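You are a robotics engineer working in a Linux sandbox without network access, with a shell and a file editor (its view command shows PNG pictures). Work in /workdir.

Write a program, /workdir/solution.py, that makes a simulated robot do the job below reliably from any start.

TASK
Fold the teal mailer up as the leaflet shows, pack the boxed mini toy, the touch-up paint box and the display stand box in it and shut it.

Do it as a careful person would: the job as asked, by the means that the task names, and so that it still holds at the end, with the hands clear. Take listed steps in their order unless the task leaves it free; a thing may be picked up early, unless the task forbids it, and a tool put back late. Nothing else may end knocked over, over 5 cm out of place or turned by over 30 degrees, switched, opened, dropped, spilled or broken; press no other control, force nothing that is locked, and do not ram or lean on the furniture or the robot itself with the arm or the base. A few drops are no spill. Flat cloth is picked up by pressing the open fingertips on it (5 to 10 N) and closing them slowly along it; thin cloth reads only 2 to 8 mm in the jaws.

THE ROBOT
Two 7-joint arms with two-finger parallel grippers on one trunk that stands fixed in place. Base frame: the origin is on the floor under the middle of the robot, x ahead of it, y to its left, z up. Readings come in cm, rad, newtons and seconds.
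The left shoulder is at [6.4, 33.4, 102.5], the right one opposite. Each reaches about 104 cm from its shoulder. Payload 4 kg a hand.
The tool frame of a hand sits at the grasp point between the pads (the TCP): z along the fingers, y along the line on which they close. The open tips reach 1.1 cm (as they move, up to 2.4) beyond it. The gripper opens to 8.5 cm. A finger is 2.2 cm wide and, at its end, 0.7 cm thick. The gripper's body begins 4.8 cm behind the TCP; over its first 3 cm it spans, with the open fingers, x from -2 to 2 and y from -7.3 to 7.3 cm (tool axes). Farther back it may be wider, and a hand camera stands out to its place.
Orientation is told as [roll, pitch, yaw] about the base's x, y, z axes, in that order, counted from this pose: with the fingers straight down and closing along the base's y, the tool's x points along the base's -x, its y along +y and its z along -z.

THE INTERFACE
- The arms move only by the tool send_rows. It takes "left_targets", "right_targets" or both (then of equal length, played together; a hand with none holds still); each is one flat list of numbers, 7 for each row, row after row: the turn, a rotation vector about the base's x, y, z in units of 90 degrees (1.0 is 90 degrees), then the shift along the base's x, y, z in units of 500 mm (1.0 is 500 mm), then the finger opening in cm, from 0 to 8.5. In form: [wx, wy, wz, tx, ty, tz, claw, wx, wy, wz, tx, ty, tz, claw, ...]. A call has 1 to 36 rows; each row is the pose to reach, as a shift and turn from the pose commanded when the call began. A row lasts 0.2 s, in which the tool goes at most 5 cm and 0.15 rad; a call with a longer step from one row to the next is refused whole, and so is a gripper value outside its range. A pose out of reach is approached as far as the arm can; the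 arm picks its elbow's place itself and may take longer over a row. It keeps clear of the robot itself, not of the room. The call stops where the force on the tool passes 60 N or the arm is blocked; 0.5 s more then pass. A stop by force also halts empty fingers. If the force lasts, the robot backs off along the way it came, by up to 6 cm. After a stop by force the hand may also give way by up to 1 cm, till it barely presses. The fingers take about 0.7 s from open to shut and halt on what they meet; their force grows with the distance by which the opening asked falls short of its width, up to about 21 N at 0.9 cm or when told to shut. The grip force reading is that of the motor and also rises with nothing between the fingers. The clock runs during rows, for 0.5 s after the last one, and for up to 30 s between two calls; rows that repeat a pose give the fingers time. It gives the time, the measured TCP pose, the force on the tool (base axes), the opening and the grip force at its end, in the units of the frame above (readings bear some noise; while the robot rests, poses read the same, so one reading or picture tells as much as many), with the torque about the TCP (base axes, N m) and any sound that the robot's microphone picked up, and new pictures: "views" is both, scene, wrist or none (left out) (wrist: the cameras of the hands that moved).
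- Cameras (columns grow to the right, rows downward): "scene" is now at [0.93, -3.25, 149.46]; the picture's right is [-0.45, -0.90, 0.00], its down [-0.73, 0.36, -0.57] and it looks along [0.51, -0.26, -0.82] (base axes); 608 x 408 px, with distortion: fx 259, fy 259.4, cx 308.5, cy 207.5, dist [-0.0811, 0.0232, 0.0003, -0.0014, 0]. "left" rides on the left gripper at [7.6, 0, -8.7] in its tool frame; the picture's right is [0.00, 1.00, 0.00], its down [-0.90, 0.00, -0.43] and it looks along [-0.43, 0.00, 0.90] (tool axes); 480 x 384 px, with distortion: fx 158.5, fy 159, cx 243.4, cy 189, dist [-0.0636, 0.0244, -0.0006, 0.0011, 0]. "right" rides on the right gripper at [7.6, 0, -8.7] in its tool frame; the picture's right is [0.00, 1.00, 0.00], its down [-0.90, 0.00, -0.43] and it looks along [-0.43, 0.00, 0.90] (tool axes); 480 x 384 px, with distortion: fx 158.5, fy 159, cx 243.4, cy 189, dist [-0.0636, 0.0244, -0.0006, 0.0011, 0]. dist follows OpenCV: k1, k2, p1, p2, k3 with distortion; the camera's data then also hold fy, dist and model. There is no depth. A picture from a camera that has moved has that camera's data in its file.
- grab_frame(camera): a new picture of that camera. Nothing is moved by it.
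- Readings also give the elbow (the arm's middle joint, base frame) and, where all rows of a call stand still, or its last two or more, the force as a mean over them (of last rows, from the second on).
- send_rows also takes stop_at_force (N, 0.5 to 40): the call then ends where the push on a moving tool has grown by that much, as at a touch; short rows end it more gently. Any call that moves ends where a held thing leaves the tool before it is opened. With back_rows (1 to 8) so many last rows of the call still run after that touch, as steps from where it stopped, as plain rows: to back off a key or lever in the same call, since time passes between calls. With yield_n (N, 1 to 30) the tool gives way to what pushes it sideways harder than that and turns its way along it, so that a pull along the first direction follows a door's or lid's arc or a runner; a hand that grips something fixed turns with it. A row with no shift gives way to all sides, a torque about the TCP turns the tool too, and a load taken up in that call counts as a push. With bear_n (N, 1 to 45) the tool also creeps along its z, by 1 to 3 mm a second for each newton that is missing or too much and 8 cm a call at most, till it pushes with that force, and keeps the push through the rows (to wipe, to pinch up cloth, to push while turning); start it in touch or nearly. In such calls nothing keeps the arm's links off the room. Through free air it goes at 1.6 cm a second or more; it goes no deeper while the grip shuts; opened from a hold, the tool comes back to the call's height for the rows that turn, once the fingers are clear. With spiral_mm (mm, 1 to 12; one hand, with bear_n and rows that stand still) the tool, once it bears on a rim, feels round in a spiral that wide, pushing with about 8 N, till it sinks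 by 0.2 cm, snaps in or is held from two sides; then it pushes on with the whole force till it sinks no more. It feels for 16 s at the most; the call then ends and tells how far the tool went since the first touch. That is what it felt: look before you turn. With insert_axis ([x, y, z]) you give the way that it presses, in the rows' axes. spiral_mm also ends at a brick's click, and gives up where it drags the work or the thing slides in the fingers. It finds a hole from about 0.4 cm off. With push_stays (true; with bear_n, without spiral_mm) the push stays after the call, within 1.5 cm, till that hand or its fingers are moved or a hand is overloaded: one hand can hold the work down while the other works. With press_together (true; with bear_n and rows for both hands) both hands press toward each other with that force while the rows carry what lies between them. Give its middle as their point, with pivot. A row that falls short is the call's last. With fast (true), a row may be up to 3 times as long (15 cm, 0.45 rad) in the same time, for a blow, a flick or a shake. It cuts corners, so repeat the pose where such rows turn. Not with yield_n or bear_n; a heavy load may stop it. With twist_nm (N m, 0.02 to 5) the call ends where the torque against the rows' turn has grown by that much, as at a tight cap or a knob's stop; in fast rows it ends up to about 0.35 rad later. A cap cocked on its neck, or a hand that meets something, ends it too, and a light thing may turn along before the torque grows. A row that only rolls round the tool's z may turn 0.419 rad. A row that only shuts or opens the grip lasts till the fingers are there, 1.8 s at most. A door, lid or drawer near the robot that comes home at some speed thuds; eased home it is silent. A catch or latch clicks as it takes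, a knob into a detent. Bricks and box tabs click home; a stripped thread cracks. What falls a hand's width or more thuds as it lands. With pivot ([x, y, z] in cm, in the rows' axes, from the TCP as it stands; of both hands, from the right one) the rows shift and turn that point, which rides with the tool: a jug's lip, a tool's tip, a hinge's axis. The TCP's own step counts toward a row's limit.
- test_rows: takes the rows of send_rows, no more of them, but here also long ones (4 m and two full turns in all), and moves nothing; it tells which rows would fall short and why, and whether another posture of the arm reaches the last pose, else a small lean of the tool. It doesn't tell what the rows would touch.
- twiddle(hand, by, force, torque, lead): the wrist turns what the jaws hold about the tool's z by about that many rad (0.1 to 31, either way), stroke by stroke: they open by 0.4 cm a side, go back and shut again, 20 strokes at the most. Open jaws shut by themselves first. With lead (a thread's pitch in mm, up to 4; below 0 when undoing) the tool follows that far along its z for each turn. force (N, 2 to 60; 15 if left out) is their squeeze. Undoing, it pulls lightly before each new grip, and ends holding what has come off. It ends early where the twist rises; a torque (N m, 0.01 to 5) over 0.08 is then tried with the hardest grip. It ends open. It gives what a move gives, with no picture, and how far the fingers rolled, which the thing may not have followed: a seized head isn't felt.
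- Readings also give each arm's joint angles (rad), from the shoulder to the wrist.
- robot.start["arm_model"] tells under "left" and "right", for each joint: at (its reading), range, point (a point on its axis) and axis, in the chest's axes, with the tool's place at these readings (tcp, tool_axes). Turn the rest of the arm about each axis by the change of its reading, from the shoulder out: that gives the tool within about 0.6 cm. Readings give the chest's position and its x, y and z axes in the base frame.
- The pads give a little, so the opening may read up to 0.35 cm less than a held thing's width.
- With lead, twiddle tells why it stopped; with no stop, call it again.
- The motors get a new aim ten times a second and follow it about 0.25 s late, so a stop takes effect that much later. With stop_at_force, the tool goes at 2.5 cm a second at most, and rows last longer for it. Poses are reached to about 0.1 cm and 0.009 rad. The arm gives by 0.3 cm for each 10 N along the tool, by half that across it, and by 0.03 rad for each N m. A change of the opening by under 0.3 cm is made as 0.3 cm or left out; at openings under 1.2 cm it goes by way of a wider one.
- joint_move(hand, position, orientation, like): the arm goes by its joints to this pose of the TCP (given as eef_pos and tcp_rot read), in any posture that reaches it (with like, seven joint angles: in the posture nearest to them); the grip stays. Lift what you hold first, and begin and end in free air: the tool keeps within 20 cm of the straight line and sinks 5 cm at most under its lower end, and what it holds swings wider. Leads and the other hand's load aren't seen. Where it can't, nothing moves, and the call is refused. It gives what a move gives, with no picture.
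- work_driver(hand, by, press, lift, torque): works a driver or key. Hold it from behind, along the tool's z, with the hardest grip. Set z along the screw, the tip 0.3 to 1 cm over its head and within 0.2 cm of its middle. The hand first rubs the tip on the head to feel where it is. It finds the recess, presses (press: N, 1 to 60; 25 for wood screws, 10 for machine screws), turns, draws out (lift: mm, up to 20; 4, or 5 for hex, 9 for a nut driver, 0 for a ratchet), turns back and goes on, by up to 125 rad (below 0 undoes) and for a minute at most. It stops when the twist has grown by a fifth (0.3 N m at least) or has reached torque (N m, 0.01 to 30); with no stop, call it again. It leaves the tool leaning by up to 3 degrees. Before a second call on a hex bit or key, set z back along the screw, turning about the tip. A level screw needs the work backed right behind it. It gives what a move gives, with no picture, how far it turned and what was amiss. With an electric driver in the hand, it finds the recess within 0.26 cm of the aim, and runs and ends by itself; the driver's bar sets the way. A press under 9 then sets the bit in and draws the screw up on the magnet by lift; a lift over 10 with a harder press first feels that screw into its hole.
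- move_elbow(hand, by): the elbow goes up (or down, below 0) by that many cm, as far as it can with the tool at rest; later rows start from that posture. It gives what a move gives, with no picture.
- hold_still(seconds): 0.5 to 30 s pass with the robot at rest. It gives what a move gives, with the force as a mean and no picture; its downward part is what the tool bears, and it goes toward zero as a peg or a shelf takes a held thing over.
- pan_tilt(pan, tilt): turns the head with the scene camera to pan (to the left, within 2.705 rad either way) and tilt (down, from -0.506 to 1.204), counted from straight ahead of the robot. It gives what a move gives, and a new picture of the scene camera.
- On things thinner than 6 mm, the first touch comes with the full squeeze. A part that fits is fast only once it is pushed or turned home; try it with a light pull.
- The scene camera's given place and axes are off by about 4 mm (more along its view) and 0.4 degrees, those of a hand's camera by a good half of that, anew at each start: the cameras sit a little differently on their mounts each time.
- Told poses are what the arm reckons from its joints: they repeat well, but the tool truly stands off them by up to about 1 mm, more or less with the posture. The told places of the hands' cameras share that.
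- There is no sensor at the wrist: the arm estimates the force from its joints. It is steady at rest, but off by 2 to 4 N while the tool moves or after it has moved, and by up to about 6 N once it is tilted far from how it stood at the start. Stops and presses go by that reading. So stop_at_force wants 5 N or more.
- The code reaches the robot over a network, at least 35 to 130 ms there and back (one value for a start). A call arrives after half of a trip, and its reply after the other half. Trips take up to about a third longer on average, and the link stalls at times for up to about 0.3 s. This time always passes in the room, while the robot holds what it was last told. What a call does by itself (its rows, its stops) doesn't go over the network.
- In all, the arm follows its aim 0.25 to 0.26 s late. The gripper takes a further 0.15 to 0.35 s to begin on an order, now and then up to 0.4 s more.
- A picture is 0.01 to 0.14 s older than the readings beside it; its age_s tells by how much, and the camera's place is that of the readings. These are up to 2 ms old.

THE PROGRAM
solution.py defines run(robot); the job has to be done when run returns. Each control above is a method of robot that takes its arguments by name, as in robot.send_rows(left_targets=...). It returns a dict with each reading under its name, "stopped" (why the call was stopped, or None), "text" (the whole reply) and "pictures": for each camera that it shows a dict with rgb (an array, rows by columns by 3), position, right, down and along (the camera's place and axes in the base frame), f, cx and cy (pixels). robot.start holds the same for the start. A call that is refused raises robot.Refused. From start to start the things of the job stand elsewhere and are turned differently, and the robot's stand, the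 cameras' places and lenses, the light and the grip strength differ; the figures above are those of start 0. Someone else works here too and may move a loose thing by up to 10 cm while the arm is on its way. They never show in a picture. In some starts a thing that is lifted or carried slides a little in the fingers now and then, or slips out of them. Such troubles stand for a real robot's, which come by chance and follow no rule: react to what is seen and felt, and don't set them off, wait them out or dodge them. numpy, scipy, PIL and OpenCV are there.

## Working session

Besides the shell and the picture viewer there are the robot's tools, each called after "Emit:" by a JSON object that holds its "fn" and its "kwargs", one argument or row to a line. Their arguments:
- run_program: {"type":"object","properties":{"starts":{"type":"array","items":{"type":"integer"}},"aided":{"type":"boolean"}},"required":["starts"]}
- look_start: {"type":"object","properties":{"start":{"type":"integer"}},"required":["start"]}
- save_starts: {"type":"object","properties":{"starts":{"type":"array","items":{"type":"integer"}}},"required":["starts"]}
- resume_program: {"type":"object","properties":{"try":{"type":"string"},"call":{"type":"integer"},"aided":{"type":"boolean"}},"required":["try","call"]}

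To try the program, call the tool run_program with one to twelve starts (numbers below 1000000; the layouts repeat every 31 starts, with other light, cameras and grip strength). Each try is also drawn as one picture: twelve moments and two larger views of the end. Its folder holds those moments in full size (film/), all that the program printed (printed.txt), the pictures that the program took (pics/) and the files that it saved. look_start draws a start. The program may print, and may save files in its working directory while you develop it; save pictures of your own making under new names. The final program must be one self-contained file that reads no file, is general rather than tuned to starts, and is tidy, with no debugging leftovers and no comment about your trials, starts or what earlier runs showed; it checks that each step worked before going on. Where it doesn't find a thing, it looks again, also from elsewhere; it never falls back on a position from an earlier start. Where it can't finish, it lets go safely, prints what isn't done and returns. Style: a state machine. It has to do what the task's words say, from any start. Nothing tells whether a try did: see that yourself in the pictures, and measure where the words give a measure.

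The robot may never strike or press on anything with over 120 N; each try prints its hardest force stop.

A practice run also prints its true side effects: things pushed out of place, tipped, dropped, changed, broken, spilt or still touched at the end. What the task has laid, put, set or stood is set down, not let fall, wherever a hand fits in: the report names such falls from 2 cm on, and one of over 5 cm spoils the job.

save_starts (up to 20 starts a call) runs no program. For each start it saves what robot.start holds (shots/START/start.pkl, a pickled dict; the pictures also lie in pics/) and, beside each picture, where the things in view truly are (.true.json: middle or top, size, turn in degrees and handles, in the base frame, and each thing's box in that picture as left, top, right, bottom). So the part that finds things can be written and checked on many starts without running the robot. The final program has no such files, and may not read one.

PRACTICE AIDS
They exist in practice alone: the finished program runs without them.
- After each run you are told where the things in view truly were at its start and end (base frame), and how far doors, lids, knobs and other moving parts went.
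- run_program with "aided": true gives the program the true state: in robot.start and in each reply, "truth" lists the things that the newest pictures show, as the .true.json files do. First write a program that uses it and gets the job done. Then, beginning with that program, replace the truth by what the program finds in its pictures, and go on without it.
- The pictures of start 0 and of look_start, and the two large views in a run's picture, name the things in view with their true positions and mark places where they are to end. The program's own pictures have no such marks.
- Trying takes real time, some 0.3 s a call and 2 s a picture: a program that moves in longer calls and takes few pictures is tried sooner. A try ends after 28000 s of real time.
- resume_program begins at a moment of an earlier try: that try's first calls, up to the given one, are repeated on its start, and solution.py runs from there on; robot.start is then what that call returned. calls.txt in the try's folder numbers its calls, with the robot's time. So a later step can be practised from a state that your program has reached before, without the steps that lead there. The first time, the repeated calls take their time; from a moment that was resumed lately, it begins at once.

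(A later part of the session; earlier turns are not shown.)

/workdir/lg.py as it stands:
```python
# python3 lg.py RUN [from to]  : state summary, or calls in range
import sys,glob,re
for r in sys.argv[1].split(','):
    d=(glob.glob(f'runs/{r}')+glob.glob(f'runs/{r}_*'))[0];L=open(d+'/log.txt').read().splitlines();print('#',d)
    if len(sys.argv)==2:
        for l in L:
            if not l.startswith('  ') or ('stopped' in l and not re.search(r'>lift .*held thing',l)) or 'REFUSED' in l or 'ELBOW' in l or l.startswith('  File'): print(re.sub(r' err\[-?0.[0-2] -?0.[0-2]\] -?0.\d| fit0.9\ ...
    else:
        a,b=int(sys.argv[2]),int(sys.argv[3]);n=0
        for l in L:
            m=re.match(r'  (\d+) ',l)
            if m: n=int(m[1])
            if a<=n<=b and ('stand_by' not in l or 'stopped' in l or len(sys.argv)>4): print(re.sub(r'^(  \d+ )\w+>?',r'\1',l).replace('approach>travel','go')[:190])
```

```bash
cd /workdir
for r in 104 105; do python3 lg.py 069_start$r | sed -n '/== pack/,$p' | grep -v "clasp\|put_down" | cut -c1-200 | tail -32; done
```

```text
== pack 263-289 M(47.0 -29.8 -79) wR=1/0 wL=3/1 paint[-0.0 -0.4]2 mini[-0.1 0.3]-2 stand@[4.9 0.5 1.1]5
== pack 289-316 M(47.0 -29.8 -79) wR=1/0 wL=2/1 mini[-0.1 0.3]-2 stand@[5.0 0.5 1.1]5 paint@[-4.8 0.3 1.2]-2
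== pack 316-341 M(47.0 -29.6 -80) wR=-0/0 wL=3/1 paint@[-4.9 0.3 1.2]-2 stand@[5.0 0.5 1.1]5 mini@[-0.1 0.1 1.6]-1
== pack 341-345 M(47.0 -29.6 -79) wR=1/0 wL=3/1 mini@[-0.1 0.1 1.6]-1 paint@[-4.9 0.3 1.2]-2 stand@[5.0 0.5 1.1]5
== wings 345-363 M(47.2 -29.6 -80) err[-0.1 0.4] -1.1 wR=89/83 wL=10/1
== wings 363-380 M(47.4 -29.6 -82) err[-0.0 0.3] -1.7 wR=89/83 wL=83/82
== flap 380-401 M(47.4 -29.8 -82) flap=54/51
== shut 401-421 M(45.3 -30.3 -88) lid=34/33 flap=58/60
== shut 421-438 M(48.1 -29.6 -76)
!! lid place 442 Trouble('the mailer has moved')
== lid place 438-442 M(48.1 -29.6 -76) err[0.0 -1.8] -5.6 flap=40/52 mini@[-0.1 0.0 1.6]-1 paint@[-5.0 0.3 1.2]-2 stand@[4.9 0.4 1.1]5
!! lid place 454 Trouble('the mailer has moved')
== lid place 450-454 M(50.1 -28.9 -70) err[0.0 -2.0] -5.0 flap=40/56 mini@[-0.1 0.0 1.6]0 paint@[-5.0 0.4 1.2]-2 stand@[5.0 0.5 1.1]6
!! flap 473 Trouble('the flap is not in the fingers')
== flap 462-473 M(52.1 -28.1 -64) err[-3.0 -0.2] -0.3 flap=40/73
  494 shut>tuck r10 p[3.3 -2.2 11.2] F[0 -5 6] w8.05 g0.9 stopped in row 4 (right hand): the force on the tool passed its limit at 65 N (the readings are from after the s
!! shut 494 Trouble('stopped in row 4 (right hand): the force on the tool passed its limit at 65 N (the readings are from after the stop)
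== shut 484-494 M(53.6 -30.3 -64) err[-0.1 2.3] 9.5 lid=19/24 flap=40/99 wR=89/64
== shut 505-521 M(52.5 -31.3 -70) flap=40/54 wR=89/68
== flap 521-543 M(52.6 -31.3 -70) flap=60/59 wR=89/68
real 3670 s
== pack 263-281 M(48.4 -31.0 -82) wR=1/0 wL=3/1 paint[0.3 -0.3]-2 mini[-0.3 -0.0]-0 stand[-0.0 -0.3]-3
== pack 281-307 M(48.3 -31.0 -82) wR=0/0 wL=3/1 paint[-0.3 -0.3]-0 mini[-0.1 0.4]2 stand@[5.0 0.6 1.1]7
== pack 307-334 M(48.3 -31.0 -82) wR=0/0 wL=3/1 mini[-0.1 0.2]2 stand@[4.9 0.5 1.1]7 paint@[-4.9 0.5 1.2]-3
== pack 334-359 M(48.4 -30.9 -82) wR=1/0 wL=2/1 paint@[-4.8 0.5 1.2]-3 stand@[4.9 0.5 1.1]7 mini@[0.0 0.2 1.6]-1
== pack 359-363 M(48.4 -30.9 -82) wR=1/0 wL=2/1 mini@[0.0 0.2 1.6]-1 paint@[-4.8 0.5 1.2]-3 stand@[4.9 0.5 1.1]7
== wings 363-381 M(48.5 -30.9 -83) err[-0.0 0.2] -1.3 wR=91/82 wL=10/1
== wings 381-398 M(48.5 -31.2 -85) err[-0.0 0.1] -1.8 wR=85/82 wL=83/80
!! flap 414 Trouble('a hand fell short of its goal')
== flap 398-414 M(48.5 -31.2 -85) flap=54/51
  437 shut>tuck r10 p[3.2 -1.4 11.1] F[2 -3 8] w7.68 g1.0 stopped in row 7 (right hand): the force on the tool passed its limit at 60 N (the readings are from after the s
!! shut 437 Trouble('stopped in row 7 (right hand): the force on the tool passed its limit at 60 N (the readings are from after the stop)
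== shut 428-437 M(48.5 -31.3 -86) err[-0.3 2.1] 11.0 lid=0/22 flap=57/110
!! shut 450 Trouble('a hand fell short of its goal')
== shut 449-450 M(39.4 -38.1 -141) err[1.1 0.2] -2.5 tilt10 lid=17/12 flap=35/63
!! shut 461 Trouble('a hand fell short of its goal')
== shut 460-461 M(40.0 -37.6 -138) lid=15/13 flap=58/63
!! shut 479 Trouble('a hand fell short of its goal')
== shut 467-479 M(40.0 -37.6 -138) err[-0.5 2.6] 0.8 lid=90/91 flap=90/89
== press home 489-500 M(37.9 -36.0 -139) lid=92/91 flap=91/89
real 3417 s
```

```bash
cd /workdir && python3 lg.py 069_start111 | sed -n '/== side/,$p' | grep -v "clasp\|put_down" | cut -c1-200 | head -12; python3 lg.py 069_start112 | sed -n '/== side/,$p' | grep -v "clasp\|put_down" | cut -c1-200 | head -32; for r in 95 114; do python3 lg.py 069_start$r | tail -6; done
```

```text
== side walls 194-235 M(56.0 5.1 -72) err[0.1 0.4] 0.3 wR=-1/0 wL=3/1
== side walls 235-262 M(56.0 5.1 -71) err[0.1 0.1] 1.2 wR=3/0 wL=2/1
== pack 262-290 M(56.1 5.1 -70) err[0.1 0.1] 1.6 wR=4/0 wL=1/1 mini[0.4 -0.1]2 stand@[5.1 0.4 1.1]5
== pack 290-318 M(56.0 5.1 -70) err[0.1 0.1] 1.6 wR=4/0 wL=0/1 mini[0.4 -0.1]1 stand@[5.0 0.5 1.1]5 paint@[-4.9 0.2 1.2]0
!! pack 336 Trouble('the mailer has moved')
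== pack 318-336 M(56.1 5.1 -70) err[0.0 0.1] 1.7 wR=5/0 wL=0/1 paint@[-4.9 0.2 1.2]0 stand@[5.0 0.5 1.1]5
!! pack 361 Trouble('the mailer has moved')
== pack 347-361 M(56.0 5.1 -70) err[0.1 0.1] 1.8 wR=4/0 wL=0/1 paint@[-4.8 0.2 1.2]0 stand@[5.1 0.4 1.1]5
!! pack 386 Trouble('the mailer has moved')
== pack 372-386 M(56.1 5.0 -70) wR=4/0 wL=1/1 paint@[-4.8 0.3 1.2]-1 stand@[5.0 0.5 1.1]4
!! pack 411 Trouble('the mailer has moved')
== pack 397-411 M(56.1 4.9 -70) err[-0.0 0.1] 1.0 wR=4/0 wL=1/1 paint@[-4.9 0.2 1.2]-1 stand@[5.0 0.4 1.1]4
== side walls 300-362 M(36.9 29.9 -133) wR=-3/1 wL=-5/0
== side walls 362-409 M(45.4 32.1 -80) err[0.0 0.1] -1.8 wR=-1/1 wL=3/0
== pack 409-438 M(45.4 32.1 -80) err[0.0 0.1] -1.8 wR=-1/1 wL=4/0 mini[-0.1 0.0]5 paint[0.9 0.1]5 stand@[5.0 0.3 1.1]3
== pack 438-469 M(45.4 32.1 -80) wR=-1/1 wL=4/0 mini[-0.1 0.0]4 stand@[5.0 0.4 1.1]4 paint@[-4.8 0.3 1.2]-2
== pack 469-497 M(45.4 32.1 -80) wR=-0/1 wL=4/0 paint@[-4.8 0.3 1.2]-3 stand@[5.0 0.4 1.1]4 mini@[0.0 0.2 1.6]-1
== pack 497-501 M(45.4 32.1 -80) wR=-0/1 wL=2/0 mini@[0.0 0.2 1.6]-1 paint@[-4.8 0.3 1.2]-3 stand@[5.0 0.4 1.1]4
!! lid place 523 Trouble('the mailer does not look as it should')
== lid place 501-523 M(43.2 28.0 -115) wR=-0/1 wL=2 mini@[0.0 0.2 1.6]-2 paint@[-4.9 0.4 1.2]-3 stand@[4.9 0.2 1.1]3
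!! wings 560 Trouble('the mailer does not look as it should')
== wings 532-560 M(43.2 28.0 -115) wR=83/84 wL=2
!! wings 597 Trouble('the mailer does not look as it should')
== wings 569-597 M(43.2 28.0 -115) wR=83/83 wL=83/82
!! flap 636 Trouble('the mailer does not look as it should')
== flap 606-636 M(43.2 28.0 -115) flap=54/51
== shut 645-667 M(43.1 28.1 -114) lid=90/90 flap=90/90
== press home 667-680 M(43.1 28.1 -114) lid=90/91 flap=90/89
real 3902 s
== flap 393-415 M(52.4 -4.6 -70) flap=51/51
== shut 415-433 M(52.4 -4.6 -70) lid=91/91 flap=91/89
!! press home 435 Trouble('the mailer has moved')
== press home 433-435 M(52.4 -4.6 -70) lid=91/91 flap=91/89
== press home 442-453 M(52.4 -4.6 -70) lid=91/91 flap=91
real 3323 s
== flap 322-343 M(52.7 -2.1 -74) err[0.1 0.0] 1.3 flap=53/51
== shut 343-361 M(52.8 -2.0 -74) lid=90/91 flap=90/89
!! press home 363 Trouble('the mailer has moved')
== press home 361-363 M(52.8 -2.0 -74) lid=90/91 flap=90/89
== press home 370-381 M(52.8 -2.0 -74) lid=91/91 flap=90
real 2930 s
```

```bash
cd /workdir; wc -l src/*.py
```

```text
   343 src/a_geom.py
   394 src/b_vision.py
   297 src/c_moves.py
   223 src/d_plan.py
   209 src/e_hands.py
   694 src/f_job.py
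  2160 total
```

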